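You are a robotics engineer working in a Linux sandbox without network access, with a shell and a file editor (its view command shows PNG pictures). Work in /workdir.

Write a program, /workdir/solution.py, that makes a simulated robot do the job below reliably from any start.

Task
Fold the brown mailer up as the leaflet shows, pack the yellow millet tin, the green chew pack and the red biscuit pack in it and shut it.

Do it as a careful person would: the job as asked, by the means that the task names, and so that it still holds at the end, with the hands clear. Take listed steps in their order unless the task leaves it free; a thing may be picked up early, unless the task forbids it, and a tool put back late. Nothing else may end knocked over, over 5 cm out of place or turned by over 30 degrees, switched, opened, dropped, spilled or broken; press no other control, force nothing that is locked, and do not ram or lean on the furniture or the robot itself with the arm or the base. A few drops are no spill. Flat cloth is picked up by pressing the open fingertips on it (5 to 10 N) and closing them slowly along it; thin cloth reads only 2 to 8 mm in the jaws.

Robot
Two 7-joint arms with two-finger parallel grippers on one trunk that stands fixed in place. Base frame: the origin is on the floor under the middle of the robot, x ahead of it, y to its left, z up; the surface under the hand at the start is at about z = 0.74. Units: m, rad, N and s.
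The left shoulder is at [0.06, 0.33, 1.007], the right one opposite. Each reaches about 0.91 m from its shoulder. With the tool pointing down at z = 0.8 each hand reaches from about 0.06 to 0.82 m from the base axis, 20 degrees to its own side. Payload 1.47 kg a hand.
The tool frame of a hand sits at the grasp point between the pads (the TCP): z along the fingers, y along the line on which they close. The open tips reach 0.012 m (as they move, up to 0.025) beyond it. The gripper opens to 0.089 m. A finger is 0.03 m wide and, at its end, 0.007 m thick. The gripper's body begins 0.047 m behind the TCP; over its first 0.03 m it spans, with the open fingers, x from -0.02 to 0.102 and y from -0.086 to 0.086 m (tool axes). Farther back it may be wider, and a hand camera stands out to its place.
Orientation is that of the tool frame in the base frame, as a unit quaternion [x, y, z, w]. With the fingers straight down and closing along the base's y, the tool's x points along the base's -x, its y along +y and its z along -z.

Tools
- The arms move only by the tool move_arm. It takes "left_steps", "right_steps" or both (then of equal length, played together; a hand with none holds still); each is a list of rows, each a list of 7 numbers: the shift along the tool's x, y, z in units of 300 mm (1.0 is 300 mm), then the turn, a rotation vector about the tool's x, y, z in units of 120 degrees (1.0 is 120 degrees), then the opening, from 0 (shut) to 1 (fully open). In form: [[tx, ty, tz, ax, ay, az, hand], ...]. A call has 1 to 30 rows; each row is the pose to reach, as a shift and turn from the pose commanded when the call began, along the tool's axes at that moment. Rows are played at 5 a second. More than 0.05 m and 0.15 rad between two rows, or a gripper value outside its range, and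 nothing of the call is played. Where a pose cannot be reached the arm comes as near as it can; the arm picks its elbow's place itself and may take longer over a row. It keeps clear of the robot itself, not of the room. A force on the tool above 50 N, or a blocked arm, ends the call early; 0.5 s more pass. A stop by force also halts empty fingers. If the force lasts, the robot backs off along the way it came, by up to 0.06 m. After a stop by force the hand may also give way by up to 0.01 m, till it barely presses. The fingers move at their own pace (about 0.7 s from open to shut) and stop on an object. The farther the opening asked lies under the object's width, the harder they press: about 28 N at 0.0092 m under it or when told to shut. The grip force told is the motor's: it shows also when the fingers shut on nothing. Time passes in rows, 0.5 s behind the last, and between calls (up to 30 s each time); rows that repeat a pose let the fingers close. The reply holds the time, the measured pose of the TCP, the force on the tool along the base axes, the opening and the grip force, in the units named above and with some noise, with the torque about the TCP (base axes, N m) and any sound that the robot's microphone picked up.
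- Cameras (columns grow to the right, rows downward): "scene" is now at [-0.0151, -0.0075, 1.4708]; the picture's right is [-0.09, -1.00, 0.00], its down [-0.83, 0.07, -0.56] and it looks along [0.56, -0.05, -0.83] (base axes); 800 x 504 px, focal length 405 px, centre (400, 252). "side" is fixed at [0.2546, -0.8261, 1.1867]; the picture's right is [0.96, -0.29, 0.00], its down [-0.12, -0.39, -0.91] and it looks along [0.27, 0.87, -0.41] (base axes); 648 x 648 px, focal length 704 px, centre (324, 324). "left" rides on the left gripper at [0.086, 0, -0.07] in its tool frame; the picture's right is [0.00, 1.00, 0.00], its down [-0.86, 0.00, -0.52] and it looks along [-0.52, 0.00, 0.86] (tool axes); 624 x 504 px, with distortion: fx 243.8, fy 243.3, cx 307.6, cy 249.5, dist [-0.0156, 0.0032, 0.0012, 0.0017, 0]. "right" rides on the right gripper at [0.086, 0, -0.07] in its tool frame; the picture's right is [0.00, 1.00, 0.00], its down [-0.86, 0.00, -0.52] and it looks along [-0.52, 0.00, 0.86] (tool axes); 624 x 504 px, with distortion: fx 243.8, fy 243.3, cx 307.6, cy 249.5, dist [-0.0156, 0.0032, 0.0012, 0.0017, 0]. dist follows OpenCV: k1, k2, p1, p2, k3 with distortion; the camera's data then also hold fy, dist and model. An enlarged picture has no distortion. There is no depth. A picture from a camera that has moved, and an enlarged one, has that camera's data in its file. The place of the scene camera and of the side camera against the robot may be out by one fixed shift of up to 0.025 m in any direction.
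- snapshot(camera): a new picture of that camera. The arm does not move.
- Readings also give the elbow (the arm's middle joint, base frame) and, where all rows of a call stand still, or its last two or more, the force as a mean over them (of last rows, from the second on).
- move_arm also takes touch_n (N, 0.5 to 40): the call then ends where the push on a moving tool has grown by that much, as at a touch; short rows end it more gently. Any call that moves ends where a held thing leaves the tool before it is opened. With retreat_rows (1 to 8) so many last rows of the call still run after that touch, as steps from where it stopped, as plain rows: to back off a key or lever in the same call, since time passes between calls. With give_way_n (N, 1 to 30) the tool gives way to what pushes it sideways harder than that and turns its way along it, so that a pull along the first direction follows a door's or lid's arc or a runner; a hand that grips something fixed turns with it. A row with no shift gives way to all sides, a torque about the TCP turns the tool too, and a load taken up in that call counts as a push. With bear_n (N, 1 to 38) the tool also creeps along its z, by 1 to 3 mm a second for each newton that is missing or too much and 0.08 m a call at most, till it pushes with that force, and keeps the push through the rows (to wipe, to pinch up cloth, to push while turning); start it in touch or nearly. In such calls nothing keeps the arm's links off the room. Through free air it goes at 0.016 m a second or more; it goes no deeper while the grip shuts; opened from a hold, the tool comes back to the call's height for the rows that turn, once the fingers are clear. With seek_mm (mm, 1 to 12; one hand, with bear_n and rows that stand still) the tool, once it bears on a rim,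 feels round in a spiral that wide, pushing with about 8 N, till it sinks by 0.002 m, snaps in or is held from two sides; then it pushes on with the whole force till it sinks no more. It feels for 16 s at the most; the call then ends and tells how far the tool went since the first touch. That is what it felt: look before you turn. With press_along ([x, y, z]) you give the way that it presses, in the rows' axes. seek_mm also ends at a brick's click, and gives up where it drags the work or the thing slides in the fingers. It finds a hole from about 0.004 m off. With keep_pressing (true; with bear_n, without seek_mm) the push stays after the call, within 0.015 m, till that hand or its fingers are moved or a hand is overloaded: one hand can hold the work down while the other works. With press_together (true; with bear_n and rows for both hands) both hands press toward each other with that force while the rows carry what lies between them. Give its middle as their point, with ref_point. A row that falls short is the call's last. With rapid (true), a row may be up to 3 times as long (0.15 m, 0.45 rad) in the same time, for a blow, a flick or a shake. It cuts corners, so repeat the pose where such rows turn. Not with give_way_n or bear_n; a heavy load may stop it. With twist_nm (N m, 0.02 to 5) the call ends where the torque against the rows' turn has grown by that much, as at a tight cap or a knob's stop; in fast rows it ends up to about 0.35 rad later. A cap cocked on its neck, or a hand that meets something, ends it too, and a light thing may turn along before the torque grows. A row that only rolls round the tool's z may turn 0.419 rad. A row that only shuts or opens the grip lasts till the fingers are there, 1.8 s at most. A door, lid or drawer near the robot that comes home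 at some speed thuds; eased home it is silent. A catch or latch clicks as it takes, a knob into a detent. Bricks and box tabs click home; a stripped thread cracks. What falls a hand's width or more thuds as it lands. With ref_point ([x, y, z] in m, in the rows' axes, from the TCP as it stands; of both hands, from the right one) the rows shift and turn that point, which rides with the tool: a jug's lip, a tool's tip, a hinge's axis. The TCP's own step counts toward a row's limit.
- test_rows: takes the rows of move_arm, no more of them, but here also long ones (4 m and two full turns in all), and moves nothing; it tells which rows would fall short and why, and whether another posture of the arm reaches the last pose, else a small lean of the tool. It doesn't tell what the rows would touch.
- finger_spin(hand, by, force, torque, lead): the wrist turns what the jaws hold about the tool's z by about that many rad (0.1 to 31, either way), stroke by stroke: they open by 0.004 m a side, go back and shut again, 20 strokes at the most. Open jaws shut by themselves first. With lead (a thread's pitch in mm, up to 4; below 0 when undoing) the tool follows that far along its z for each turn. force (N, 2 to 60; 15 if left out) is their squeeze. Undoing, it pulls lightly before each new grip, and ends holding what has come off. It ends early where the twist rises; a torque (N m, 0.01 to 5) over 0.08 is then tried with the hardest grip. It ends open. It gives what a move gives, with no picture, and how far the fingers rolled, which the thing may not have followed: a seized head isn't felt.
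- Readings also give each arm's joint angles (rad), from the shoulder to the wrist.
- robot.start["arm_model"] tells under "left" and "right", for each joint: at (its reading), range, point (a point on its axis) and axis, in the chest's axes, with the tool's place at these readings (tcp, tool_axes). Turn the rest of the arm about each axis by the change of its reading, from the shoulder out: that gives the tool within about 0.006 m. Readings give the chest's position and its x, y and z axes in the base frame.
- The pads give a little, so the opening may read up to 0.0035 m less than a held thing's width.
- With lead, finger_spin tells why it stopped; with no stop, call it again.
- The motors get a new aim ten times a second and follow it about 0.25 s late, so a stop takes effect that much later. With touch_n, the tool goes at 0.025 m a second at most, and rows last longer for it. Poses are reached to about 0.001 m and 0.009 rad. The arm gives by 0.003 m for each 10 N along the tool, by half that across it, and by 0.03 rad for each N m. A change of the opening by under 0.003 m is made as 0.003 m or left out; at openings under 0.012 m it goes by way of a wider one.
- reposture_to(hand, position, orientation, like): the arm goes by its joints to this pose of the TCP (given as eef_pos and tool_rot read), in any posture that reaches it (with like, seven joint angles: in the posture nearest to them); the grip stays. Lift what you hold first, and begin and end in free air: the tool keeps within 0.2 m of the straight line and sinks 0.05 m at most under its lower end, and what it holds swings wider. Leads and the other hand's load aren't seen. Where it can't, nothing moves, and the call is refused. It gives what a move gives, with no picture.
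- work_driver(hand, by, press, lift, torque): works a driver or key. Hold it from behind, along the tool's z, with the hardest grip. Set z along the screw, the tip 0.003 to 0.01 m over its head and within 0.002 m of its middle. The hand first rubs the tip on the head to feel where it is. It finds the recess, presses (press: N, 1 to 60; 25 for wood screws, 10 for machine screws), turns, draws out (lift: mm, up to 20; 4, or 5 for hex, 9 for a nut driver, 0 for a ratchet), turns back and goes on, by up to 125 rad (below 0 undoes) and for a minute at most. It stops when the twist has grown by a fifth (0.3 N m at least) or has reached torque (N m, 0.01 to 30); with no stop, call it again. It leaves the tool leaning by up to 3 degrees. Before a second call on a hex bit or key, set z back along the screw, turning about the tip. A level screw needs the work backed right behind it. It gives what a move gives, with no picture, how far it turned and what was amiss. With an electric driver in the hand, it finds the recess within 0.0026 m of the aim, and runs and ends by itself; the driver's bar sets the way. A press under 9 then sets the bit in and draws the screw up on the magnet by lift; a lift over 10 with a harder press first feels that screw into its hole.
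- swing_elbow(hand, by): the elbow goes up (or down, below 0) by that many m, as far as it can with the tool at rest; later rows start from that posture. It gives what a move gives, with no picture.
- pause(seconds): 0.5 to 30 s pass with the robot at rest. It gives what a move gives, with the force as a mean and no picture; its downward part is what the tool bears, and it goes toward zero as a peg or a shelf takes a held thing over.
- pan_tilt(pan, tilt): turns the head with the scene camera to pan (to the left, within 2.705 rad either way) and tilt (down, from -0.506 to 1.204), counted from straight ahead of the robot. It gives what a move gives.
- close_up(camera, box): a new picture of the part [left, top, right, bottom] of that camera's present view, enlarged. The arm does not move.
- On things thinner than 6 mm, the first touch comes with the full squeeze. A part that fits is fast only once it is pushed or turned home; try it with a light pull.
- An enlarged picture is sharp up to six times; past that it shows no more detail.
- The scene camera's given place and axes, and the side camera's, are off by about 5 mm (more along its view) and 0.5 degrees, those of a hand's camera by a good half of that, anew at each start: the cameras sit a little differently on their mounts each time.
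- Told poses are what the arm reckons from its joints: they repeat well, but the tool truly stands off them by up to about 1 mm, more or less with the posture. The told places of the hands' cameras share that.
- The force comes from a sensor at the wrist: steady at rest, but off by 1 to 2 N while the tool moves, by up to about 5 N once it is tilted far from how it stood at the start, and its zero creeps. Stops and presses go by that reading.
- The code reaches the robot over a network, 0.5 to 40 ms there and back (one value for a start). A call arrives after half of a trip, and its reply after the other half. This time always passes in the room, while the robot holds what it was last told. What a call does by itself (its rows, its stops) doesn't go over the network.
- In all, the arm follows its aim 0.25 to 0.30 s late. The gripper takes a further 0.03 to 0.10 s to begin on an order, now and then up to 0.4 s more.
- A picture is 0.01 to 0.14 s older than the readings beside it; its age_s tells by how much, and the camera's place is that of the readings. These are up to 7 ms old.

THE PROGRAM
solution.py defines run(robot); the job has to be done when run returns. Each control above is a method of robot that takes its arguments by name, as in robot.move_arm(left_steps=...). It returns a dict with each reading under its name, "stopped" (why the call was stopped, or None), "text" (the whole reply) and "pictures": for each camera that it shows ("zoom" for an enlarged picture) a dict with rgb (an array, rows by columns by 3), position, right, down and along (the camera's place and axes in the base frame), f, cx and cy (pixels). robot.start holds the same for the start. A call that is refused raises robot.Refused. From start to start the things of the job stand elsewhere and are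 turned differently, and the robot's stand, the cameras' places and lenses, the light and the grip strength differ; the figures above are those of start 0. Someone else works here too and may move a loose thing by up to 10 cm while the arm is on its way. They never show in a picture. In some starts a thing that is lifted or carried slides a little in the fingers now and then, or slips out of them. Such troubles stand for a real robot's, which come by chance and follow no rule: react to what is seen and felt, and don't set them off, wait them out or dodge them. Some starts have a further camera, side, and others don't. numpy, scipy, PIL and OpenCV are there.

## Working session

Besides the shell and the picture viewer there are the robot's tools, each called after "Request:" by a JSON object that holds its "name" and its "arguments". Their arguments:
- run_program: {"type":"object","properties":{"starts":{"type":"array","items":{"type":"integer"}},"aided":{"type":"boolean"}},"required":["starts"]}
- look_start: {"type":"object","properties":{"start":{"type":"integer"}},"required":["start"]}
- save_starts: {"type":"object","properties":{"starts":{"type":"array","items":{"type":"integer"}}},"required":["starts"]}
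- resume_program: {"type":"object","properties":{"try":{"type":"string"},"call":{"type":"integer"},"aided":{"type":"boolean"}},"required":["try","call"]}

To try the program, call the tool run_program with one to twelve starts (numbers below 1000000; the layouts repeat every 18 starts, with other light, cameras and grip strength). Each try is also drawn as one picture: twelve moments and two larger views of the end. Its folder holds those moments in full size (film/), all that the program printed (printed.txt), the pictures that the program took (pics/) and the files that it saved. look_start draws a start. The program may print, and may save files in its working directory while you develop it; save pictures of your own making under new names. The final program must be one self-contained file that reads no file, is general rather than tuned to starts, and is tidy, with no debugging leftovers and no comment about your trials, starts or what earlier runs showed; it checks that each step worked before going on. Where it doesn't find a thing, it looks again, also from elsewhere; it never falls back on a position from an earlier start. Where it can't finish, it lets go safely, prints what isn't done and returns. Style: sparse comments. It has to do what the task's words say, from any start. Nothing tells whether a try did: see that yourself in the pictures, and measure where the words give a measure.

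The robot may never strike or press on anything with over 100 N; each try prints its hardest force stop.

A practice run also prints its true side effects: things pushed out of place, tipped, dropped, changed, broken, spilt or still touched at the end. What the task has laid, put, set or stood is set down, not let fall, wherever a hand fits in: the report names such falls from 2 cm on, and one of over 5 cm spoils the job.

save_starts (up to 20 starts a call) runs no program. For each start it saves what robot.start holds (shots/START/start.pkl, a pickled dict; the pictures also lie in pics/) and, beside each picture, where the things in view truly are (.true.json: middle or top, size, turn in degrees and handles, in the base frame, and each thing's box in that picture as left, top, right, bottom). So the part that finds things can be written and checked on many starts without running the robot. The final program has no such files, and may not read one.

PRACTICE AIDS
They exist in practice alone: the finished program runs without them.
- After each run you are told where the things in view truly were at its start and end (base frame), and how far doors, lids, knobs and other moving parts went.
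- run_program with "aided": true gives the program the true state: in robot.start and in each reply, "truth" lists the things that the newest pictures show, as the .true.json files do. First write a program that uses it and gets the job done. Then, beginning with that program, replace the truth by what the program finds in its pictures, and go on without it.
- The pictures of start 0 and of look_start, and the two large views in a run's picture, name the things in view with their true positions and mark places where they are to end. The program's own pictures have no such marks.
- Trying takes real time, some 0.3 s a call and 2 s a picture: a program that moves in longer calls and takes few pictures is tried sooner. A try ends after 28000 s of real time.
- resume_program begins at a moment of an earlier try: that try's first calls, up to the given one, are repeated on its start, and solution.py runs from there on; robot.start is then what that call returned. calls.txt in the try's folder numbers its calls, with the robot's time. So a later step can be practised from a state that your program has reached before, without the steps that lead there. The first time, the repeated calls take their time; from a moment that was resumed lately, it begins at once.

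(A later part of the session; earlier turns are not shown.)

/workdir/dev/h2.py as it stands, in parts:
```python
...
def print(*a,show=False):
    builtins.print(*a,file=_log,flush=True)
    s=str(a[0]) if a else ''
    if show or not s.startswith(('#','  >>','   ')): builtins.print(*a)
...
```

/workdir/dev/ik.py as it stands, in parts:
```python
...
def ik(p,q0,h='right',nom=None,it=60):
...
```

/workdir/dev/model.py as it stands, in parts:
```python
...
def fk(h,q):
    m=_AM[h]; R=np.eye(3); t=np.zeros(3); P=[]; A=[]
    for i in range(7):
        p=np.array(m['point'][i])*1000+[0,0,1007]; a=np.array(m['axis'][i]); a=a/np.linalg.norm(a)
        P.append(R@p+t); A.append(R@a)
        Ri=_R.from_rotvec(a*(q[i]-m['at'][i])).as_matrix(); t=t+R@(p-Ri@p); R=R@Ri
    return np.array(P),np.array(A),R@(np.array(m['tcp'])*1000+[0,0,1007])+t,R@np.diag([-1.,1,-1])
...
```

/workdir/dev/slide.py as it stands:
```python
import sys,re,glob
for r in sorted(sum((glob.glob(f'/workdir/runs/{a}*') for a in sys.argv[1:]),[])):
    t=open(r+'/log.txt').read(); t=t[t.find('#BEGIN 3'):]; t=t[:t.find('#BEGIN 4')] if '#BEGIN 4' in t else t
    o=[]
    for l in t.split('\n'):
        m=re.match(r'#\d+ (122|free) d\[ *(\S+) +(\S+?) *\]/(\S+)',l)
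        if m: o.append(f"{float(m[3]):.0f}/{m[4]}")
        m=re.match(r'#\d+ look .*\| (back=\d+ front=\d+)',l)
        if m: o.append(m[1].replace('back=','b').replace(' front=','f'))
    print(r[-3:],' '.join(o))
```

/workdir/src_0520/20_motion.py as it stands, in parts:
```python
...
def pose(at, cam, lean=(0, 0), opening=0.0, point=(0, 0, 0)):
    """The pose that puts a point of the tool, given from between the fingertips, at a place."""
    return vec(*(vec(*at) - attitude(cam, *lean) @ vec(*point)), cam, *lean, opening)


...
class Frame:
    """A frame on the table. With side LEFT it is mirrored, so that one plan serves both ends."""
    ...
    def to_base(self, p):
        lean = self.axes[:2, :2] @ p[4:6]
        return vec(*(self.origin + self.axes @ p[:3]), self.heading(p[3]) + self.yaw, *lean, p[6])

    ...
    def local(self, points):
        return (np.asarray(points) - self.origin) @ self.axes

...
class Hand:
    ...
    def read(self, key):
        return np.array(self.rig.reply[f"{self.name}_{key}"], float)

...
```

```bash
cd /workdir; python3 dev/slide.py 070; for s in 304 309 306; do echo == $s; awk '/#BEGIN 3/{p=1} /#BEGIN 4/{p=0} p' runs/070_start$s/log.txt | cut -c1-220 | head -50; done; ls runs | tail -20
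```

```text
300 b45f48 4/0.4 3/-0.3 b69f45 7/1.1 8/1.3 b69f78
301 b42f45 0/-0.5 -0/-0.2 b78f45 5/0.9 5/0.7 b78f78
302 b42f45 1/-0.1 0/0.0 b84f45 3/1.0 8/2.2 b81f81
303 b45f45 -0/-0.0 -2/-0.5 b75f45 3/0.7 5/1.4 b72f75
304 b45f45 -0/-0.4 -1/-0.4 b78f42 70/17.7 69/17.7 b63f45 b66f45 b66f45 b66f45 b66f45 b66f45 b66f45 b66f45 b66f45
305 b45f45 2/0.1 1/-0.3 b78f45 5/0.9 5/0.9 b78f75
306 b45f45 -1/-0.3 -2/-0.2 b78f45 3/0.8 6/1.4 b96f81
307 b42f45 -1/-0.7 -1/-0.7 b81f45 2/1.3 6/2.2 b78f81
308 b45f45 0/-0.3 -1/-0.1 b78f45 4/0.8 8/1.8 b75f84
309 b45f48 2/-0.4 1/-0.6 b78f45 17/5.0 18/5.0 b75f75
310 b42f48 2/-1.0 1/-0.9 b78f45 17/4.3 17/4.5 b75f75
311 b45f45 -1/-0.7 -2/-0.7 b78f45 27/7.9 27/7.9 b75f75
== 304
#BEGIN 3 140 creasing the long walls {'first': 3, 'edge': 400.0, 'mend': ([[0.9999984769132877, -0.0017453283658987056, 0.0], [0.0017453283658987056, 0.9999984769132877, 0.0], [0.0, 0.0, 1.0]], [-3.299085095500118, 10.56
#145 look v18 0.94 at 479,-40,-90 err[0.8 0.1]/-0.1  | back=45 front=45
#147 122 d[-0.7 -0.3]/-0.4 Rwing=6 lid=6 Fr[0.  0.9 1.1] Fl[ 0.6 -1.9 18.3]
#149 over 142 d[-0.6 -0.6]/-0.4 RbE=-3 Rwing=1 back=137 lid=1 LbE=-3 Fr[-0.1  3.8  4.3] Fl[ 0.4 -1.8 18.1]
#150 over 148 d[-0.6 -0.6]/-0.4 RbE=-7 back=140 LbE=-7 Fr[0.4 5.  7.9] Fl[ 0.4 -1.4 17.5]
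#151 over 153 d[-0.6 -0.6]/-0.4 RbE=-13 back=143 LbE=-13 Fr[ 0.9  3.9 12. ] Fl[ 0.4 -1.4 17.9]
#153 free d[-0.6 -1. ]/-0.4 RbE=-1 back=78 LbE=-1 Fl[ 0.5 -1.4 17.9]
#156 look v19 0.98 at 479,-40,-90 err[0.  1.1]/-0.1  | back=78 front=42
  >>#158 stopped in row 17 (left hand): the held thing left the tool; the commanded pose is now the measured one
#159 122 d[-6.1 69.6]/17.7 back=72 front=44 Fl[-0.  3. 16.]
#161 over 142 d[-6.1 69.6]/17.7  Fl[-0.3  2.6 16.4]
#162 over 148 d[-6.1 69.6]/17.7  Fl[-0.2  2.7 16.4]
#163 over 153 d[-6.1 69.6]/17.7 front=41 Fl[-0.1  2.6 16.3]
#164 free d[-6.1 69.4]/17.7  Fl[-0.4  2.7 16.1]
#170 look v20 0.92 at 543,-36,-73 err[-0.  -5.1]/-0.6  | back=63 front=45
#170 CHECK d[-0.   5.1]/0.6 back=72 front=41
#BEGIN 3 170 creasing the long walls {'first': 3, 'edge': 400.0, 'mend': ([[0.9999984769132877, -0.0017453283658987056, 0.0], [0.0017453283658987056, 0.9999984769132877, 0.0], [0.0, 0.0, 1.0]], [-3.299085095500118, 10.56
#177 look v21 0.93 at 544,-37,-73 err[ 1.4 -5.1]/-0.3 back=66/72 | back=66 front=45
  >>#180 right hand out of reach, approached as far as the arm can: row 11 (row 11: the arm is stretched; short by 0.011 m and 0.017 rad)
creasing the long walls: out of reach
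#180 CHECK failed d[-1.5  5.1]/0.3 back=72 front=41 Fl[-0.7 -2.1 20.4]
  >>#186 stopped in row 3 (left hand): the held thing left the tool; the commanded pose is now the measured one
#190 look v22 0.92 at 545,-37,-73 err[ 1.5 -4.9]/-0.2  | back=66 front=45
#190 CHECK d[-1.5  4.9]/0.2 back=72 front=41
#BEGIN 3 190 creasing the long walls {'first': 3, 'edge': 400.0, 'mend': ([[0.9999984769132877, -0.0017453283658987056, 0.0], [0.0017453283658987056, 0.9999984769132877, 0.0], [0.0, 0.0, 1.0]], [-3.299085095500118, 10.56
#195 look v23 0.93 at 544,-37,-73 err[ 1.4 -5.3]/-0.3 back=66/72 | back=66 front=45
  >>#196 right hand out of reach, approached as far as the arm can: row 11 (row 11: the arm is stretched; short by 0.011 m and 0.0 rad)
creasing the long walls: out of reach
#196 CHECK failed d[-1.4  5.3]/0.3 back=72 front=41 Fl[-0.7 -1.5 18.4]
  >>#202 stopped in row 3 (left hand): the held thing left the tool; the commanded pose is now the measured one
#206 look v24 0.92 at 545,-37,-73 err[ 1.5 -4.9]/-0.2  | back=66 front=45
#206 CHECK d[-1.5  4.9]/0.2 back=72 front=41
#BEGIN 3 206 creasing the long walls {'first': 3, 'edge': 400.0, 'mend': ([[0.9999984769132877, -0.0017453283658987056, 0.0], [0.0017453283658987056, 0.9999984769132877, 0.0], [0.0, 0.0, 1.0]], [-3.299085095500118, 10.56
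#211 look v25 0.93 at 545,-37,-73 err[ 1.4 -5.1]/-0.3 back=66/72 | back=66 front=45
  >>#212 right hand out of reach, approached as far as the arm can: row 11 (row 11: the arm is stretched; short by 0.011 m and 0.0 rad)
creasing the long walls: out of reach
#212 CHECK failed d[-1.5  5.1]/0.3 back=72 front=41 Fl[-0.6 -2.1 18.8]
#221 look v26 0.92 at 544,-37,-73 err[ 1.4 -5.2]/-0.4  | back=66 front=45
#221 CHECK d[-1.5  5.2]/0.4 back=72 front=41
#BEGIN 3 221 creasing the long walls {'first': 3, 'edge': 400.0, 'mend': ([[0.9999984769132877, -0.0017453283658987056, 0.0], [0.0017453283658987056, 0.9999984769132877, 0.0], [0.0, 0.0, 1.0]], [-3.299085095500118, 10.56
#226 look v27 0.93 at 545,-37,-73 err[ 1.2 -5. ]/-0.3 back=66/72 | back=66 front=45
  >>#227 right hand out of reach, approached as far as the arm can: row 11 (row 11: the arm is stretched; short by 0.012 m and 0.0 rad)
creasing the long walls: out of reach
#227 CHECK failed d[-1.2  5. ]/0.3 back=72 front=41 Fl[ 0.3 -1.8 17.9]
  >>#233 stopped in row 3 (left hand): the held thing left the tool; the commanded pose is now the measured one
#237 look v28 0.92 at 545,-37,-73 err[ 1.6 -4.8]/-0.4  | back=66 front=45
Traceback (most recent call last):
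  File "solution.py", line 1486, in work
    raise Failed(f"{step.name} does not work")
<run_path>.Failed: creasing the long walls does not work
== 309
#BEGIN 3 153 creasing the long walls {'first': 3, 'edge': 351.0, 'mend': ([[1.0, 0.0, 0.0], [0.0, 1.0, 0.0], [0.0, 0.0, 1.0]], [-13.186166270058663, 5.7537258852861015, -10.990846473406918]), 'state': {'floor': 0.0, 'fro
#158 look v21 0.93 at 454,-19,-90 err[-0.4 -2.2]/-0.1  | back=45 front=48
#160 122 d[0.7 2. ]/-0.4 Rwing=6 lid=6 Fr[-0.2  0.6  1.2] Fl[-0.  -1.3 19.5]
#162 over 142 d[0.7 2. ]/-0.1 RbE=-4 Rwing=2 LbE=-4 back=138 lid=1 Fr[0.6 4.1 5.2] Fl[-0.1 -1.3 19.5]
#163 over 148 d[0.7 2. ]/-0.1 RbE=-8 LbE=-8 back=141 Fr[0.7 5.1 8.2] Fl[-0.2 -1.  19.4]
#164 over 153 d[0.7 2. ]/-0.1 RbE=-15 LbE=-15 back=144 Fr[ 1.6  3.9 12.8] Fl[-0.  -1.1 19.2]
#166 free d[0.8 1.2]/-0.6 RbE=-2 LbE=-2 back=79 Fl[ 0.1 -0.8 18.9]
#169 look v22 0.98 at 455,-19,-90 err[-0.9 -0.3]/0.1  | back=78 front=45
#171 122 d[ 2.8 17.3]/5.0 front=112 back=77 Fr[ 1.8 -2.2  0.4] Fl[ 0.2 -0.4 19.1]
#173 over 142 d[ 2.8 17.7]/5.0 front=130 Fr[ 0.1 -1.1  2.8] Fl[ 0.4 -0.5 19. ]
#174 over 148 d[ 2.8 17.7]/5.0 front=135 Fr[-0.2 -1.9  4.9] Fl[ 0.2 -0.4 19. ]
#175 over 153 d[ 2.8 17.7]/5.0 RfE=-4 LfE=-4 front=139 Fr[ 0.4 -3.3  8.6] Fl[ 0.3 -0.2 18.9]
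#176 free d[ 2.8 17.7]/5.0 RfE=-1 LfE=-1 front=76 Fl[ 0.1 -0.3 19. ]
  >>#179 stopped in row 5 (left hand): the held thing left the tool; the commanded pose is now the measured one
#183 look v23 0.98 at 474,-21,-86 err[-0.9 -0.2]/-0.2  | back=75 front=75
#183 CHECK d[0.9 0.2]/0.2 RbE=-2 LbE=-2 front=76 back=77 Fl[ 0.1 -0.8  0. ]
== 306
#BEGIN 3 126 creasing the long walls {'first': 3, 'edge': 301.0, 'mend': ([[0.9999451693655121, -0.010471784116245693, 0.0], [0.010471784116245693, 0.9999451693655121, 0.0], [0.0, 0.0, 1.0]], [1.1799265051143948, -5.6418
#130 look v14 0.98 at 406,-1,-90 err[-0.8  0.6]/-0.1  | back=45 front=45
#132 122 d[ 0.9 -1. ]/-0.3 lid=6 Rwing=6 Fr[0.2 0.5 1.3] Fl[ 0.6 -2.7 20.4]
#134 over 142 d[ 1.  -1.1]/-0.3 LbE=-2 back=137 RbE=-2 lid=1 Rwing=1 Fr[0.4 3.4 5.1] Fl[-0.1 -2.  19.9]
#135 over 148 d[ 1.  -1.1]/-0.3 LbE=-7 back=140 RbE=-7 Fr[0.9 4.1 9.1] Fl[ 0.1 -2.2 19.9]
#136 over 153 d[ 1.  -1.1]/-0.3 LbE=-12 back=143 RbE=-12 Fr[ 1.8  3.6 12.5] Fl[ 0.1 -2.  19.9]
#138 free d[ 1.  -1.8]/-0.2 LbE=-1 back=77 RbE=-1 Fl[ 0.3 -2.  20.1]
#141 look v15 0.99 at 405,-1,-90 err[-0.8  0.7]/-0.0  | back=78 front=45
#143 122 d[1.  2.6]/0.8 front=123 Fr[-0.4 -3.2  0.1] Fl[ 0.8 -1.  19.9]
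#145 over 142 d[1.  3.4]/0.8 RfE=-4 LfE=-4 front=138 Fr[ 0.2 -5.9  4.6] Fl[ 0.8 -0.5 19.6]
#146 over 148 d[0.6 5.6]/1.4 RfE=-9 LfE=-9 back=76 front=141 Fr[ 0.9 -6.4  7.5] Fl[ 1.3 -0.4 19.1]
#147 over 153 d[0.6 6. ]/1.4 RfE=-16 LfE=-16 front=145 Fr[ 2.4 -8.6 12.3] Fl[ 1.6 -0.1 18.8]
#148 free d[0.6 5.6]/1.4 RfE=-4 LfE=-4 front=80 Fl[ 1.  -0.2 19. ]
  >>#151 stopped in row 5 (left hand): the held thing left the tool; the commanded pose is now the measured one
#155 look v16 0.93 at 410,61,-94 err[-1.7 -0.3]/0.1 back=96/76 lid=0/31 | back=96 front=81
#155 CHECK d[1.7 0.3]/-0.1 RfE=-4 LfE=-4 back=76 front=80 lid=31 flap=5
064_start181
065_start181
066_start200
067_start200
068_start200
069_start200
070_start300
070_start301
070_start302
070_start303
070_start304
070_start305
070_start306
070_start307
070_start308
070_start309
070_start310
070_start311
071_start306
072_start306
```

```bash
cd /workdir; cat dev/model.py | head -120; cat dev/i4.py; ls dev
```

```text
import numpy as np
from scipy.spatial.transform import Rotation as _R
_AM={'left':{'at':[0.75032,-0.27838,-0.09966,2.03418,-0.02793,1.38492,-2.48133],'point':[[0.06,0.33,0.0],[0.06,0.33,0.0],[0.0011,0.3849,0.2817],[0.0414,0.3545,0.2961],[0.32,0.1411,0.3088],[0.32,0.1411,0.3088],[0.38,0.0946,0.2118]],'axis':[[0.0,0.0,-1.0],[0.6819,0.7314,0.0],[0.201,-0.1874,-0.9615],[0.6086,0.793,-0.0273],[-0.7765,0.6023,0.1851],[0.6129,0.7901,0.0002],[0.0002,-0.0003,1.0]],'tcp':[0.38,0.0946,0.062]},
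'right':{'at':[1.32296,-0.70337,-0.73688,2.12564,-0.44942,1.57603,-2.42653],'point':[[0.06,-0.33,0.0],[0.06,-0.33,0.0],[0.0135,-0.5137,0.2234],[0.055,-0.4936,0.2486],[0.3354,-0.2947,0.3202],[0.3354,-0.2947,0.3202],[0.3928,-0.2449,0.2232]],'axis':[[0.0,0.0,1.0],[-0.9695,0.2452,0.0],[-0.1586,-0.6271,0.7626],[-0.5923,0.6784,0.4347],[0.755,0.6557,0.0054],[-0.6557,0.755,0.0003],[-0.0001,0.0003,-1.0]],'tcp':[0.3927,-0.2448,0.0735]}}
def fk(h,q):
    m=_AM[h]; R=np.eye(3); t=np.zeros(3); P=[]; A=[]
    for i in range(7):
        p=np.array(m['point'][i])*1000+[0,0,1007]; a=np.array(m['axis'][i]); a=a/np.linalg.norm(a)
        P.append(R@p+t); A.append(R@a)
        Ri=_R.from_rotvec(a*(q[i]-m['at'][i])).as_matrix(); t=t+R@(p-Ri@p); R=R@Ri
    return np.array(P),np.array(A),R@(np.array(m['tcp'])*1000+[0,0,1007])+t,R@np.diag([-1.,1,-1])
def capsules(h,q):
    P,A,_,R=fk(h,q); f=A[4]*np.sign(A[4]@(P[4]-P[3])); w=P[6]-R[:,2]*97
    return [(P[3],P[4]-f*170,55),(P[4]-f*170,P[4],50),(P[4]-A[5]*35,P[4]+A[5]*35,48),(P[4],w,42),(w,P[6],42),(P[1],P[2],65)]
def _box(x0,x1,y0,y1,z0,z1,x2=None,d=4.):
    n=lambda a,b:np.linspace(a,b,max(2,int(abs(b-a)/d)+2))
    X,Y,Z=np.meshgrid(n(x0,x1),n(y0,y1),n(z0,z1),indexing='ij'); m=np.ones(X.shape,bool); m[1:-1,1:-1,1:-1]=False
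    if x2: X=X*(x2+(1-x2)*(Z-z0)/(z1-z0))
    return np.stack([X[m],Y[m],Z[m]],1)
def _bar(a,b,r,hx):
    a,b=np.array(a,float),np.array(b,float); L=np.linalg.norm(b-a); u=(b-a)/L; v=np.array([-u[1],u[0]])
    B=_box(-hx,hx,-r,r,-r*0.7,L+r*0.7); yz=a+B[:,1:2]*v+B[:,2:3]*u
    return np.c_[B[:,0],yz]
_cache={}
def hand_cloud(o):
    k=int(round(o))
    if k not in _cache:
        w=k/2; t=np.sqrt(55**2-(w-9)**2)-29.9; parts={}
        tips=[];fing=[]
        for s in (1,-1):
            tips.append(_box(-15,15,w,w+6,t-40,t,d=3)*[1,s,1]); tips.append(_box(-8,8,w+6,w+13,t-40,t-10,d=3)*[1,s,1])
            ko=np.array([w+26,t-61]); d=ko-[35,-91]; d/=np.linalg.norm(d); el=np.array([35,-91])+d*46+np.array([d[1],-d[0]])*20
            fing+= [b*[1,s,1] for b in (_bar((w+11,t-46),ko,6,8),_bar((w+11,t-46),(20,-76),6,14),_bar(ko,el,6,6),_bar(el,(35,-91),6,6))]
        parts['tip']=np.vstack(tips); parts['link']=np.vstack(fing)
        parts['body']=np.vstack([_box(-25,25,-52,52,-150,-47,38/25,6),_box(-57,-34,-18,18,-121,-83,d=6)])
        parts['cam']=np.vstack([_box(76,106,-13,13,-100,-64,d=6),np.linspace((35,0,-128),(85,0,-92),12)])
        a=np.linspace(0,6.28,30); parts['wrist']=np.array([(39*np.cos(b),39*np.sin(b),z) for b in a for z in np.arange(-250,-145,10)])
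        _cache[k]=parts
    return _cache[k]
from scipy.spatial import cKDTree
def cloud(p):
    c,R=tcp(p); return {k:v@R.T+c for k,v in hand_cloud(max(p[6],0)).items()}
def hand_hand(p,q):
    A,B=cloud(p),cloud(q); T=cKDTree(np.vstack(list(B.values())))
    return min((T.query(v)[0].min(),k) for k,v in A.items())
def _seg(P,a,b):
    t=np.clip((P-a)@(b-a)/max((b-a)@(b-a),1e-9),0,1); return np.linalg.norm(P-a-t[:,None]*(b-a),axis=1)
def arm_arm(qs,ps):
    C={h:capsules(h,qs[h]) for h in qs}; best=1e9; low=1e9
    for h,o in (('left','right'),('right','left')):
        H=np.vstack(list(cloud(ps[o]).values()))
        for a,b,r in C[h]:
            best=min(best,_seg(H,a,b).min()-r); low=min(low,min(a[2],b[2])-r-740)
            for c,d,s in C[o]: best=min(best,_seg(np.linspace(c,d,12),a,b).min()-r-s)
    return best,low
def hand_card(p,frame,angles):
    out={}; C={k:frame.of(RIGHT).local(v) for k,v in cloud(p).items()}
    for name,(R,t) in placements(angles).items():
        poly=np.array(PANELS[name][3],float); a=poly; b=np.roll(poly,-1,0)
        for k,v in C.items():
            L=(v-t)@R; near=np.abs(L[:,2]-HALF)<30
            if not near.any(): continue
            L=L[near]; e=b-a; D=L[:,None,:2]-a; u=np.clip((D*e).sum(2)/(e*e).sum(1),0,1); d=np.linalg.norm(D-u[...,None]*e,axis=2).min(1)
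            cr=((a[:,1]>L[:,None,1])!=(b[:,1]>L[:,None,1]))&(L[:,None,0]<a[:,0]+(L[:,None,1]-a[:,1])*e[:,0]/np.where(e[:,1]==0,1e-9,e[:,1]))
            d[cr.sum(1)%2==1]=0
            m=np.hypot(d,np.maximum(np.abs(L[:,2]-HALF)-HALF,0)).min()
            if m<20: out[(k,name)]=round(float(m),1)
    return out
_make=make
def make(robot,cls=None):
    j=_make(robot,cls); last={}
    def q(h,tag):
        a=np.degrees(h.read('joint angles'))
        if h not in last or np.abs(a-last[h])[:6].max()>12 or tag!='play':
            print(f"#{j.spy.calls} Q {tag} {h.name[0]} {h.at(j.frame.of(h.side)).round().astype(int)} {a.round().astype(int)}"); last[h]=a
    _play=Rig.play
    def play(s,hands,path,options):
        r=_play(s,hands,path,options); [q(h,'play') for h in hands]; return r
    Rig.play=play
    _un=Hand.unwind
    def un(s,*a):
        q(s,'from'); _un(s,*a); q(s,'to')
    Hand.unwind=un
    return j
c1.py
c2.py
clr.py
d1.py
d2.py
disc.py
e1.py
e10.py
e11.py
e2.py
e3.py
e4.py
e5.py
e6.py
e7.py
e8.py
e9.py
edges.py
fm.py
h2.py
harness.py
i1.py
i2.py
i3.py
i4.py
ik.py
ik2.py
lib0.py
model.py
mont.py
mv.py
off.py
ov.py
p1.py
pv.py
pv2.py
pv3.py
r.py
rect.py
res.py
sil.py
slide.py
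t1.py
t2.py
t3.py
tops.py
```

```bash
cd /workdir; grep -h "Q " runs/071_start306/log.txt | cut -c1-200 | head -70; echo; grep -h "Q " runs/072_start306/log.txt | cut -c1-200 | head -60; sed -n 1,60p dev/ik.py
```

```text
#2 Q play r [ 168  -70  230 -221    0    0   89] [ 43 -17 -29 129  -9  65 -51]
#2 Q from r [ 168  -70  230 -221    0    0   89] [ 43 -17 -29 129  -9  65 -51]
#3 Q to r [ 168  -70  230 -291    0    0   89] [ 43 -16 -29 129  -9  66  19]
#4 Q play l [ 298  111  230 -243    0    0   74] [ 42 -16 -27 128  -8  67  13]
#4 Q from l [ 298  111  230 -243    0    0   74] [ 42 -16 -27 128  -8  67  13]
#5 Q to l [ 298  111  230 -249    0    0   74] [ 44 -17 -30 128  -9  67  19]
#6 Q play r [ 135    0   16 -270   15    0    0] [ 40  22 -29 125  38  45 -39]
#6 Q play l [ 135    0   16 -270   15    0    0] [ 53  10 -14 145  38  15  25]
#12 Q play r [  18  -92    0 -300   13   -7    0] [ 56   6 -22 153  50  17  -4]
#12 Q play l [ 216   43    2 -240   13    7    0] [ 36  10 -13 145  39  27 -21]
#13 Q play r [ 117  -26   40 -276   15   -2    0] [ 55  -3 -24 155  29  21  13]
#16 Q play r [ 135    0    2 -270   15    0    0] [ 56  10 -29 147  47  25 -15]
#19 Q play r [ 135   -1   42 -270   15    0    0] [ 57   0 -32 149  31  28  -3]
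#21 Q play r [ 249   45  230 -270    0    0    0] [ 44 -17 -29 128  -9  67  19]
#21 Q from r [ 249   45  230 -270    0    0    0] [ 44 -17 -29 128  -9  67  19]
#22 Q to r [ 249   45  230 -270    0    0    0] [ 44 -17 -29 128  -9  67  19]
#23 Q play l [ 251   45  230 -270    0    0    0] [ 30 -16 -17 128  -5  67  16]
#23 Q from l [ 251   45  230 -270    0    0    0] [ 30 -16 -17 128  -5  67  16]
#24 Q to l [ 251   45  230 -360    0    0    0] [ 43 -17 -29 128  -9  67 109]
#25 Q play l [   0    8   22 -360   25   10    0] [ 54  20 -20 128  56  41  79]
#33 Q play r [  50 -148   15 -270    0  -12    0] [ 44  -3  13 160 -29  19  84]
#50 Q play r [ 250   44  230 -270    0    0    0] [ 40 -17 -25 128  -8  67  18]
#50 Q from r [ 250   44  230 -270    0    0    0] [ 40 -17 -25 128  -8  67  18]
#51 Q to r [ 250   44  230 -379    0    0    0] [ 42 -17 -27 127  -8  68 128]
#54 Q play l [   0    0   22 -360   20  -25    0] [ 86  21 -32 132 138   0  12]
#58 Q play r [ 112  235   14 -379    0    0    0] [ 37  45 -22  86  20  52 117]
#69 Q play r [ 108  184   97 -379    0    0    0] [ 44  29 -25  98  14  56 121]
#70 Q play r [ 108  241   30 -379    0    0    0] [ 37  45 -22  84  19  55 118]
#78 Q play r [ 111  195   78 -379    0    0    0] [ 42  33 -24  96  16  54 120]
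#82 Q play r [ 111  137  125 -379    4    0    0] [ 46  17 -25 111  14  53 121]
#83 Q play r [ 111   82  139 -379   10    0    0] [ 47   5 -24 124  16  49 121]
#84 Q play r [ 111   26  134 -379   12    0    0] [ 48  -5 -22 136  13  44 124]
#85 Q play r [ 111  204  105 -379   12    0    0] [ 39  30 -25  97  29  56 108]
#86 Q play r [ 250   37  230 -361    0    0    0] [ 42 -17 -27 128  -8  67 109]
#86 Q from r [ 250   37  230 -361    0    0    0] [ 42 -17 -27 128  -8  67 109]
#87 Q to r [ 250   37  230 -361    0    0    0] [ 42 -17 -27 128  -8  67 109]
#90 Q play l [ 185    0   21 -360   25    0   88] [-53  58  79 128 126 -40 -32]
#94 Q play r [ 112  214  103 -360   12    0    0] [ 38  31 -25  95  30  56  89]
#95 Q play r [ 112  -15  128 -360   12   15    0] [ 49  -1 -26 131  19  61 102]
#96 Q play r [  55   23   42 -360   12   10    0] [ 54  17 -24 126  32  46  96]
#101 Q play r [ 112  138  168 -360   12    0    0] [ 49  12 -32 111  22  56  96]
#102 Q play r [ 249   40  230 -360    0    0    0] [ 46 -18 -31 128 -10  67 109]
#102 Q from r [ 249   40  230 -360    0    0    0] [ 46 -18 -31 128 -10  67 109]
#103 Q to r [ 249   40  230 -361    0    0    0] [ 46 -18 -31 128 -10  67 110]
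#105 Q play r [ -35 -144   41 -360   12    0    0] [ 60   2   0 149  18  20 133]
#106 Q play r [ -35  -33   50 -360   12    0    0] [ 56  11  -9 134  21  28 119]
#111 Q play r [ -35 -100   84 -360   12    0    0] [ 61  -1  -7 143  14  29 131]
#112 Q play r [ 249   41  230 -360    0    0    0] [ 43 -17 -28 127  -8  67 109]
#112 Q from r [ 249   41  230 -360    0    0    0] [ 43 -17 -28 127  -8  67 109]
#113 Q to r [ 249   41  230 -271    0    0    0] [ 46 -17 -31 127  -9  68  20]
#116 Q play l [ 251   46  230 -359    0    0   88] [-44  44  90 100 135 -83 -37]
#116 Q from l [ 251   46  230 -359    0    0   88] [-44  44  90 100 135 -83 -37]
#117 Q to l [ 251   46  230 -179    0    0   88] [ 44 -17 -29 129  -9  65 -71]
#119 Q play l [  42  -61   80 -180    0    0   45] [ 54   0  -8 140   0  41 -43]
#122 Q play l [  42  -56   35 -180    0    0    0] [ 50  17 -13 126   6  38 -57]
#124 Q play r [ 202  104   43 -270   55    0    0] [ 22  45 -36 102  80  85 -53]
#126 Q play r [  99   12   36 -270   60    0    0] [ 32  33 -31 123  88  75 -60]
#129 Q play r [ 202  -98   47 -270   55    0    0] [ 34  16 -45 145  73  71 -67]
#131 Q play r [  99   -9   32 -270   60    0    0] [ 35  32 -33 127  89  76 -63]
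#134 Q play r [ 251  -50  230 -270    0    0    0] [ 36 -16 -22 128  -7  67  17]
import numpy as np
for f in ('src/10_head.py','src/20_motion.py','src/30_blank.py','dev/model.py'): exec(open('/workdir/'+f).read())
LO=np.array([-3.054,-2.025,-3.054,-0.052,-3.054,-1.658,-3.054]); HI=np.array([3.054,2.059,3.054,3.159,3.054,3.107,3.054])
def ik(p,q0,h='right',nom=None,it=60):
    c,R=tcp(p); q=np.array(q0,float)
    for k in range(it):
        P,A,t,Q=fk(h,q); e=np.r_[c-t,200*Rotation.from_matrix(R@Q.T).as_rotvec()]
        J=np.vstack([np.cross(A,t-P).T,200*A.T]); Ji=J.T@np.linalg.inv(J@J.T+30*np.eye(6))
        d=Ji@e
        if nom is not None and k<it-10: d+=(np.eye(7)-Ji@J)@((nom-q)*[1,1,1,0,1,0,0])*0.3
        q=np.clip(q+d*min(1,0.3/max(np.abs(d).max(),1e-9)),LO,HI)
        if nom is None and np.abs(e).max()<0.05: break
    return q,np.abs(e).max()
NOM=np.array([0.8,-0.3,-0.5,1.8,-0.3,1.7,0])
def track(poses,x0,y0=0,nom=NOM):
    f=Frame(x0,y0); p0=f.to_base(pose((240,-20,230),poses[0][3])); q=NOM.copy(); q[6]=np.radians(-poses[0][3]-230)
    q,e=ik(p0,q,nom=NOM); out=[]
    for p in poses:
        p=f.to_base(p)
        for k in range(1,7): q,e=ik(p0+(p-p0)*k/6,q,nom=nom,it=20)
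        p0=p; out.append((q.copy(),e))
    return out
def show(tag,poses,xs=(385,510)):
    for x0 in xs:
        o=track(poses,x0); m=min((np.minimum(q-LO,HI-q).min(),int(np.minimum(q-LO,HI-q).argmin())+1) for q,e in o)
        low=min(min(min(a[2],b[2])-r-740 for a,b,r in capsules('right',q)) for q,e in o)
        print(f'{tag:14s} x0={x0} err={max(e for q,e in o):.1f} margin={m[0]:.2f}(j{m[1]}) low={low:.0f} q={np.round(o[-1][0],2)} elbow={fk("right",o[-1][0])[0][3].round()}')
if __name__=='__main__':
    for cam in (-90,-180,-270,-360): show(f'park{cam}',[pose((240,-20,230),cam)],(450,))
    show('hold',[pose((-10,0,10),-360,(25,0))])
    show('pryF',[pose((40,-128,0),-180),pose((40,-80,60),-180)])
    show('pryB',[pose((122,222,0),-199)]); show('pryB2',[pose((122,222,0),-379)])
    show('overF',[pose((65,-100,30),-270,(57,-30)),pose((65,-70,55),-270,(45,-12)),pose((65,-5,42),-270,(15,0))])
    show('overB',[pose((65,105,30),-270,(57,30)),pose((65,70,55),-270,(45,12)),pose((65,5,42),-270,(15,0))])
    show('earF',[pose((135,-90,35),-270,(55,0)),pose((58,-32,35),-270,(55,0))])
    show('earB',[pose((135,90,35),-270,(55,0)),pose((58,32,35),-270,(55,0))])
    show('pryS',[pose((245,0,0),-270)])
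    show('pryS90',[pose((245,0,0),-90)])
    show('roll',[pose((150,0,110),-90,(25,0)),pose((70,0,55),-90,(25,0)),pose((95,0,20),-90)])
    show('wing',[pose((135,90,115),-270,(80,0)),pose((45,40,115),-270,(70,-20))])
    show('wing90',[pose((135,90,115),-90,(80,0))])
    show('wing180',[pose((135,90,115),-180,(80,0))])
    show('flapTop',[pose((0,75,195),-180,(0,7)),pose((0,60,190),-180,(0,-45)),pose((0,50,170),-180,(0,-95))],(385,450,510))
    show('flapTop360',[pose((0,75,195),-360,(0,7)),pose((0,60,190),-360,(0,-45)),pose((0,50,170),-360,(0,-95))],(385,450,510))
    show('straddle',[pose((20,-20,100),-360,(0,-17))]); show('straddle180',[pose((20,-20,100),-180,(0,-17))])
```

```bash
cd /workdir; ls runs/072_start306; cat runs/072_start306/log.txt | cut -c1-200 | head -40; grep -h "Q " runs/071_start306/log.txt | cut -c1-200 | awk 'NR>70' | grep -E "Q (from|to)" | head -90
```

```text
calls.txt
film
film.png
log.txt
pics
printed.txt
solution.py
v000.jpg
v001.jpg
v002.jpg
v003.jpg
v004.jpg
v005.jpg
v006.jpg
v007.jpg
v008.jpg
v009.jpg
v010.jpg
v011.jpg
v012.jpg
v013.jpg
v014.jpg
v015.jpg
v016.jpg
v017.jpg
v018.jpg
v019.jpg
v020.jpg
v021.jpg
v022.jpg
v023.jpg
v024.jpg
v025.jpg
v026.jpg
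v027.jpg
v028.jpg
v029.jpg
v030.jpg
v031.jpg
v032.jpg
v033.jpg
v034.jpg
v035.jpg
v036.jpg
v037.jpg
v038.jpg
v039.jpg
v040.jpg
v041.jpg
v042.jpg
views.pkl
#1 CHECK d[ 0.8 -1.4]/0.0 
#BEGIN 1 1 raising the front wall {'first': 1, 'edge': 301.0, 'mend': ([[0.9999451693655121, -0.010471784116245693, 0.0], [0.010471784116245693, 0.9999451693655121, 0.0], [0.0, 0.0, 1.0]], [1.17992650
#1 line [-48.3  51.7] -21.2 d[ 0.8 -1.4]/0.0 
#2 Q play r [ 168  -70  230 -221    0    0   89] [ 43 -17 -29 129  -9  65 -51]
#2 Q from r [ 168  -70  230 -221    0    0   89] [ 43 -17 -29 129  -9  65 -51]
#3 Q to r [ 168  -70  230 -291    0    0   89] [ 43 -16 -29 129  -9  66  19]
#4 Q play l [ 298  111  230 -243    0    0   74] [ 42 -16 -27 128  -8  67  13]
#4 Q from l [ 298  111  230 -243    0    0   74] [ 42 -16 -27 128  -8  67  13]
#5 Q to l [ 298  111  230 -249    0    0   74] [ 44 -17 -30 128  -9  67  19]
#6 Q play r [ 135    0   16 -270   15    0    0] [ 40  22 -29 125  38  45 -39]
#6 Q play l [ 135    0   16 -270   15    0    0] [ 53  10 -14 145  38  15  25]
#12 Q play r [  18  -92    0 -300   13   -7    0] [ 56   6 -22 153  50  17  -4]
#12 Q play l [ 216   43    2 -240   13    7    0] [ 36  10 -13 145  39  27 -21]
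#12 dragged ((135, 0), (-135, 0)) 6 by [-55.6  59.5] -30 d[-0.8  2.9]/1.9  Fr[1.4 3.  7.1] Fl[ 2.1 -0.7  6.1]
#13 Q play r [ 117  -26   40 -276   15   -2    0] [ 55  -3 -24 155  29  21  13]
#14 look v0 0.98 at 410,-1,-91 err[-0.9  0.3]/-0.1  | 
#14 line [-6.7  0.9] 0.9 d[ 0.9 -0.3]/0.1 
#16 Q play r [ 135    0    2 -270   15    0    0] [ 56  10 -29 147  47  25 -15]
#18 dragged ((135, 0), (-135, 0)) -0 by [-7.7  1. ] 1 d[0.7 1.5]/-0.2  Fr[0.5 2.  4.1] Fl[-0.3  1.4  4. ]
#19 Q play r [ 135   -1   42 -270   15    0    0] [ 57   0 -32 149  31  28  -3]
#20 look v1 0.97 at 405,-1,-90 err[-0.8  1. ]/0.3  | 
#20 line [-2.3  0.1] -0.0 d[ 0.8 -1. ]/-0.3 
#21 Q play r [ 249   45  230 -270    0    0    0] [ 44 -17 -29 128  -9  67  19]
#21 Q from r [ 249   45  230 -270    0    0    0] [ 44 -17 -29 128  -9  67  19]
#22 Q to r [ 249   45  230 -270    0    0    0] [ 44 -17 -29 128  -9  67  19]
#23 Q play l [ 251   45  230 -270    0    0    0] [ 30 -16 -17 128  -5  67  16]
#23 Q from l [ 251   45  230 -270    0    0    0] [ 30 -16 -17 128  -5  67  16]
#24 Q to l [ 251   45  230 -360    0    0    0] [ 43 -17 -29 128  -9  67 109]
#25 Q play l [   0    8   22 -360   25   10    0] [ 54  20 -20 128  56  41  79]
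#32 look v2 0.98 at 406,-0,-90 err[-1.9  0.7]/0.0  | 
#33 Q play r [  50 -148   15 -270    0  -12    0] [ 44  -3  13 160 -29  19  84]
#38 carry 8 rad=3.5 tan=2.2 d[ 1.9 -0.3]/-0.0 front=7 Fr[-1.1 -3.8 -1.7] Fl[ 0.8  1.6 18. ]
#40 carry 16 rad=4.0 tan=4.1 d[1.9 0.1]/0.2 front=14 Fr[ 0.1 -5.  -2.8] Fl[ 0.9  1.6 18.1]
#42 carry 26 rad=4.3 tan=4.7 d[2.3 1.1]/0.8 front=24 Fr[ 1.4 -5.9 -2.3] Fl[ 1.7  3.1 17.5]
#44 carry 38 rad=6.3 tan=4.7 d[1.9 1.9]/0.9 front=35 Fr[ 1.9 -7.9  0.2] Fl[ 0.9  3.3 17.3]
#46 carry 55 rad=3.9 tan=4.0 d[1.9 2.1]/0.9 front=54 Fr[ 0.9 -5.5  0.9] Fl[ 1.2  3.4 17.4]
#48 carry 92 rad=0.5 tan=3.3 d[1.9 2.1]/0.9 front=94 Fr[-0.8 -3.3  0.6] Fl[ 1.2  3.4 17.4]
#50 Q play r [ 250   44  230 -270    0    0    0] [ 40 -17 -25 128  -8  67  18]
#50 Q from r [ 250   44  230 -270    0    0    0] [ 40 -17 -25 128  -8  67  18]
#51 Q to r [ 250   44  230 -379    0    0    0] [ 42 -17 -27 127  -8  68 128]
```

```bash
cd /workdir; grep -hE "Q (from|to)|BEGIN" runs/072_start306/log.txt | cut -c1-100 | awk '/Q from/{f=$0; next} /Q to/{split(f,a,"] "); print f, "->", substr($0,index($0,"] [")+2); next} {print substr($0,1,45)}' | cut -c1-150
```

```text
#BEGIN 1 1 raising the front wall {'first': 1
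#2 Q from r [ 168  -70  230 -221    0    0   89] [ 43 -17 -29 129  -9  65 -51] -> [ 43 -16 -29 129  -9  66  19]
#4 Q from l [ 298  111  230 -243    0    0   74] [ 42 -16 -27 128  -8  67  13] -> [ 44 -17 -30 128  -9  67  19]
#21 Q from r [ 249   45  230 -270    0    0    0] [ 44 -17 -29 128  -9  67  19] -> [ 44 -17 -29 128  -9  67  19]
#23 Q from l [ 251   45  230 -270    0    0    0] [ 30 -16 -17 128  -5  67  16] -> [ 43 -17 -29 128  -9  67 109]
#50 Q from r [ 250   44  230 -270    0    0    0] [ 40 -17 -25 128  -8  67  18] -> [ 42 -17 -27 127  -8  68 128]
#BEGIN 2 53 raising the back wall {'first': 2
#86 Q from r [ 250   37  230 -361    0    0    0] [ 42 -17 -27 128  -8  67 109] -> [ 42 -17 -27 128  -8  67 109]
#BEGIN 3 89 creasing the long walls {'first':
#102 Q from r [ 249   40  230 -360    0    0    0] [ 46 -18 -31 128 -10  67 109] -> [ 46 -18 -31 128 -10  67 110]
#112 Q from r [ 249   41  230 -360    0    0    0] [ 43 -17 -28 127  -8  67 109] -> [ 46 -17 -31 127  -9  68  20]
#116 Q from l [ 251   46  230 -359    0    0   88] [-44  44  90 100 135 -83 -37] -> [ 44 -17 -29 129  -9  65 -71]
#BEGIN 4 118 folding the right ears {'first':
#134 Q from r [ 251  -50  230 -270    0    0    0] [ 36 -16 -22 128  -7  67  17] -> [ 46 -17 -31 127  -9  68 -70]
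#138 Q from l [ 249  -50  230 -180    0    0   30] [ 41 -17 -26 128  -8  67 -72] -> [ 43 -17 -28 127  -8  68  19]
#BEGIN 5 140 folding the left ears {'first': 
#156 Q from l [ 250  -50  230 -270    0    0    0] [ 34 -16 -20 128  -6  67  17] -> [ 43 -17 -29 128  -9  67 109]
#161 Q from r [ 250  -50  230 -181    0    0   30] [ 86 -37 -61 126 -33  76 -50] -> [  46  -17  -31  127  -10   68 -160]
#BEGIN 6 163 rolling the left wall {'first': 
#173 Q from l [ 250  -52  230 -360    0    0   62] [ 42 -17 -27 128  -8  67 109] -> [ 44 -17 -30 128  -9  67  19]
#195 Q from l [ 250  -53  230 -270    0    0   30] [   0   15   14   94  176  -71 -165] -> [  46  -17  -31  127  -10   68 -160]
#199 Q from r [250 -52 230 -90   0   0  30] [  46  -18  -31  128  -10   68 -160] -> [ 44 -17 -29 127  -9  68  19]
#BEGIN 7 201 rolling the right wall {'first':
#222 Q from r [ 250  -53  230 -270    0    0   30] [   0   15   14   94  176  -72 -165] -> [ 44 -17 -29 128  -9  67  19]
#232 Q from l [250 -53 230 -90   0   0   0] [  46  -17  -31  127  -10   68 -160] -> [ 43 -17 -29 128  -9  68  19]
#BEGIN 8 234 packing the green chew pack {'fi
#252 Q from r [ 251  -51  230 -119    0    0   42] [  50  -18  -35  127  -11   68 -129] -> [  45  -17  -30  128   -9   67 -130]
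#BEGIN 9 255 packing the red biscuit pack {'f
#257 Q from r [ 250  -54  230 -120    0    0   42] [  45  -17  -30  128   -9   67 -130] -> [ 42 -17 -28 127  -8  67 -10]
#275 Q from r [ 251  -51  230 -119    0    0   49] [  29  -16  -16  128   -4   67 -135] -> [  45  -17  -30  128   -9   67 -130]
#BEGIN 10 278 packing the yellow millet tin {
#296 Q from l [250 -52 230 -90   0   0  58] [  35  -16  -22  129   -7   66 -162] -> [  45  -17  -31  128   -9   67 -130]
#BEGIN 11 299 moving the goods off the walls 
#302 Q from r [250 -54 230 -90   0   0   0] [  45  -17  -31  128   -9   67 -160] -> [ 44 -17 -29 127  -9  68  19]
#BEGIN 12 304 folding the right wing {'first'
#305 Q from l [ 249  -56  230 -120    0    0   58] [  45  -17  -31  128   -9   67 -131] -> [ 43 -17 -28 128  -8  67 109]
#316 Q from r [ 251  -53  230 -270    0    0    0] [ 34 -16 -20 128  -6  67  17] -> [ 43 -17 -28 128  -9  67 109]
#320 Q from l [ 249  -56  230 -360    0    0   30] [ 43 -17 -28 127  -8  68 109] -> [ 45 -17 -30 127 -10  68  20]
#BEGIN 13 322 folding the left wing and the f
#332 Q from l [ 250  -61  230 -270    0    0    0] [ 37 -16 -23 128  -7  67  16] -> [ 43 -17 -28 128  -8  67 109]
#341 Q from l [ 250  -61  230 -337    0    0   30] [ 13 -15  -1 128   0  67  78] -> [ 44 -17 -29 128  -9  68  20]
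#345 Q from r [ 250  -50  230 -359    0    0   30] [ 43 -17 -29 128  -9  67 109] -> [ 43 -17 -29 127  -9  68 109]
#BEGIN 14 347 shutting the lid {'first': 14, 
#364 Q from r [ 249  -53  230 -359    0    0    0] [ 44 -17 -29 128  -9  67 109] -> [ 44 -17 -29 128  -9  67 109]
#369 Q from r [ 249  -61  230 -360    0    0   89] [ 43 -16 -29 129  -8  65 109] -> [ 43 -16 -29 129  -8  65 109]
```

```bash
cd /workdir; cat > /tmp/sw.py <<'E'
exec(open('/workdir/dev/ik.py').read().split("if __name__")[0])
np.set_printoptions(precision=0,suppress=True,linewidth=200)
f=Frame(450,0)
def swing(q0,q1):
    T=np.array([f.local(fk('right',q0+(q1-q0)*t)[2]) for t in np.linspace(0,1,9)])
    return T
for name,q0,c0,c1 in (('crease',[-44,44,90,100,135,-83,-37],-360,-180),('roll',[0,15,14,94,176,-71,-165],-270,-90),('roll2',[0,15,14,94,176,-71,-165],-270,-270)):
    q0=np.radians(q0)
    for at in ((250,0,230),(400,-40,340),(400,0,260),(420,-60,250),(380,-60,280)):
        q=q0.copy(); p0=f.to_base(pose((250,0,230),c0)); p=f.to_base(pose(at,c0))
        for k in range(1,11): q,e=ik(p0+(p-p0)*k/10,q)
        q1=np.radians([47,-21,-29,130,-11,68,-247-c1]); q1,e1=ik(f.to_base(pose(at,c1)),q1)
        T=swing(q,q1)
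        print(name,at,'err',round(e,1),np.degrees(q),'->',np.degrees(q1),'min',T.min(0),'max',T.max(0))
E
python3 /tmp/sw.py
```

```text
crease (250, 0, 230) err 0.0 [-44.  44.  91.  98. 136. -85. -37.] -> [ 47. -18. -32. 128. -10.  68. -70.] min [ 59.  -0. 217.] max [250. 233. 320.]
crease (400, -40, 340) err 0.2 [-73.  33.  98.  89. 147. -95. -67.] -> [ 40. -31. -37. 116. -18.  90. -83.] min [193. -40. 337.] max [426. 263. 536.]
crease (400, 0, 260) err 0.0 [-65.  48.  97.  95. 133. -92. -56.] -> [ 41. -23. -43. 123. -16.  74. -86.] min [228.  -0. 241.] max [405. 289. 375.]
crease (420, -60, 250) err 0.0 [-82.  48. 108. 110. 135. -89. -55.] -> [ 36. -37. -40. 133. -23.  77. -83.] min [264. -60. 217.] max [427. 237. 341.]
crease (380, -60, 280) err 0.0 [-77.  45. 110. 107. 138. -91. -51.] -> [ 38. -37. -35. 130. -20.  82. -78.] min [180. -60. 249.] max [380. 236. 373.]
roll (250, 0, 230) err 0.0 [  -3.   15.   18.   94.  175.  -71. -164.] -> [  47.  -17.  -32.  127.  -10.   68. -160.] min [145.  -0. 254.] max [347. 239. 446.]
roll (400, -40, 340) err 0.0 [ -70.   16.   75.   87.  164.  -89. -175.] -> [  40.  -31.  -37.  116.  -18.   90. -173.] min [251. -40. 364.] max [497. 224. 620.]
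roll (400, 0, 260) err 0.0 [ -50.   20.   54.   91.  164.  -78. -175.] -> [  43.  -24.  -45.  123.  -17.   75. -175.] min [306.  -0. 284.] max [513. 246. 507.]
roll (420, -60, 250) err 0.0 [ -88.   18.   88.  106.  161.  -74. -175.] -> [  36.  -37.  -40.  133.  -23.   77. -173.] min [323. -60. 263.] max [532. 203. 451.]
roll (380, -60, 280) err 0.0 [ -88.   12.   90.  103.  168.  -77. -175.] -> [  38.  -37.  -35.  130.  -20.   82. -168.] min [258. -60. 298.] max [488. 202. 504.]
roll2 (250, 0, 230) err 0.0 [  -3.   15.   18.   94.  175.  -71. -164.] -> [ 47. -17. -32. 128. -10.  68.  20.] min [145.  -0. 254.] max [347. 239. 446.]
roll2 (400, -40, 340) err 0.0 [ -70.   16.   75.   87.  164.  -89. -175.] -> [ 40. -31. -37. 116. -18.  90.   7.] min [251. -40. 364.] max [496. 224. 620.]
roll2 (400, 0, 260) err 0.0 [ -50.   20.   54.   91.  164.  -78. -175.] -> [ 41. -23. -43. 123. -16.  74.   4.] min [309.  -0. 284.] max [515. 247. 501.]
roll2 (420, -60, 250) err 0.0 [ -88.   18.   88.  106.  161.  -74. -175.] -> [ 36. -37. -40. 133. -23.  77.   7.] min [323. -60. 263.] max [532. 203. 451.]
roll2 (380, -60, 280) err 0.0 [ -88.   12.   90.  103.  168.  -77. -175.] -> [ 38. -37. -35. 130. -20.  82.  12.] min [258. -60. 298.] max [488. 202. 504.]
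```

```bash
cd /workdir; cat >> /tmp/sw.py <<'E'
print()
for name,q0,c0,c1 in (('crease',[-44,44,90,100,135,-83,-37],-360,-180),('roll',[0,15,14,94,176,-71,-165],-270,-90)):
    q0=np.radians(q0)
    for at in ((250,0,230),(380,-40,290),(350,-20,310)):
        q=q0.copy(); p0=f.to_base(pose((250,0,230),c0)); p=f.to_base(pose(at,c0))
        for k in range(1,11): q,e=ik(p0+(p-p0)*k/10,q)
        q1=np.radians([47,-21,-29,130,-11,68,-247-c1]); q1,e1=ik(f.to_base(pose(at,c1)),q1)
        E=np.array([fk('right',q+(q1-q)*t)[0][3] for t in np.linspace(0,1,9)]); T=swing(q,q1)
        print(name,at,round(e,1),np.degrees(q),'elbow',E.min(0),E.max(0)); print(T.T)
E
python3 /tmp/sw.py | tail -25
```

```text
crease (250, 0, 230) 0.0 [-44.  44.  91.  98. 136. -85. -37.] elbow [  49. -432. 1219.] [ 243. -300. 1304.]
[[250. 237. 206. 148.  88.  59.  80. 149. 250.]
 [ -0. 100. 187. 233. 230. 190. 133.  69.  -0.]
 [254. 217. 235. 279. 312. 320. 306. 282. 254.]]
crease (380, -40, 290) 0.0 [-72.  45. 106. 101. 138. -93. -52.] elbow [ -13. -499. 1226.] [ 196. -316. 1304.]
[[380. 376. 353. 288. 210. 171. 196. 275. 380.]
 [-40.  82. 190. 253. 256. 209. 136.  51. -40.]
 [314. 265. 285. 341. 387. 403. 392. 362. 314.]]
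crease (350, -20, 310) 0.0 [-62.  41. 101.  93. 139. -95. -52.] elbow [  10. -470. 1233.] [ 207. -313. 1305.]
[[350. 344. 318. 248. 166. 124. 149. 234. 350.]
 [-20. 102. 209. 268. 265. 217. 148.  69. -20.]
 [334. 296. 329. 395. 443. 449. 425. 384. 334.]]
roll (250, 0, 230) 0.0 [  -3.   15.   18.   94.  175.  -71. -164.] elbow [  49. -382. 1277.] [ 186. -310. 1304.]
[[250. 321. 347. 315. 246. 177. 145. 170. 250.]
 [  0.  88. 171. 226. 239. 209. 148.  73.  -0.]
 [254. 270. 335. 406. 446. 435. 381. 309. 254.]]
roll (380, -40, 290) 0.0 [ -70.   13.   73.   97.  168.  -79. -175.] elbow [ -13. -432. 1277.] [ 135. -314. 1304.]
[[380. 461. 488. 441. 354. 280. 259. 297. 380.]
 [-40.  48. 138. 200. 214. 184. 122.  43. -40.]
 [314. 319. 397. 490. 541. 530. 470. 388. 314.]]
roll (350, -20, 310) 1.4 [ -39.   11.   43.   89.  172.  -83. -175.] elbow [  10. -417. 1287.] [ 157. -323. 1304.]
[[350. 432. 466. 428. 342. 261. 229. 262. 350.]
 [-20.  66. 150. 206. 222. 197. 141.  64. -20.]
 [334. 352. 440. 539. 592. 575. 502. 408. 334.]]
```

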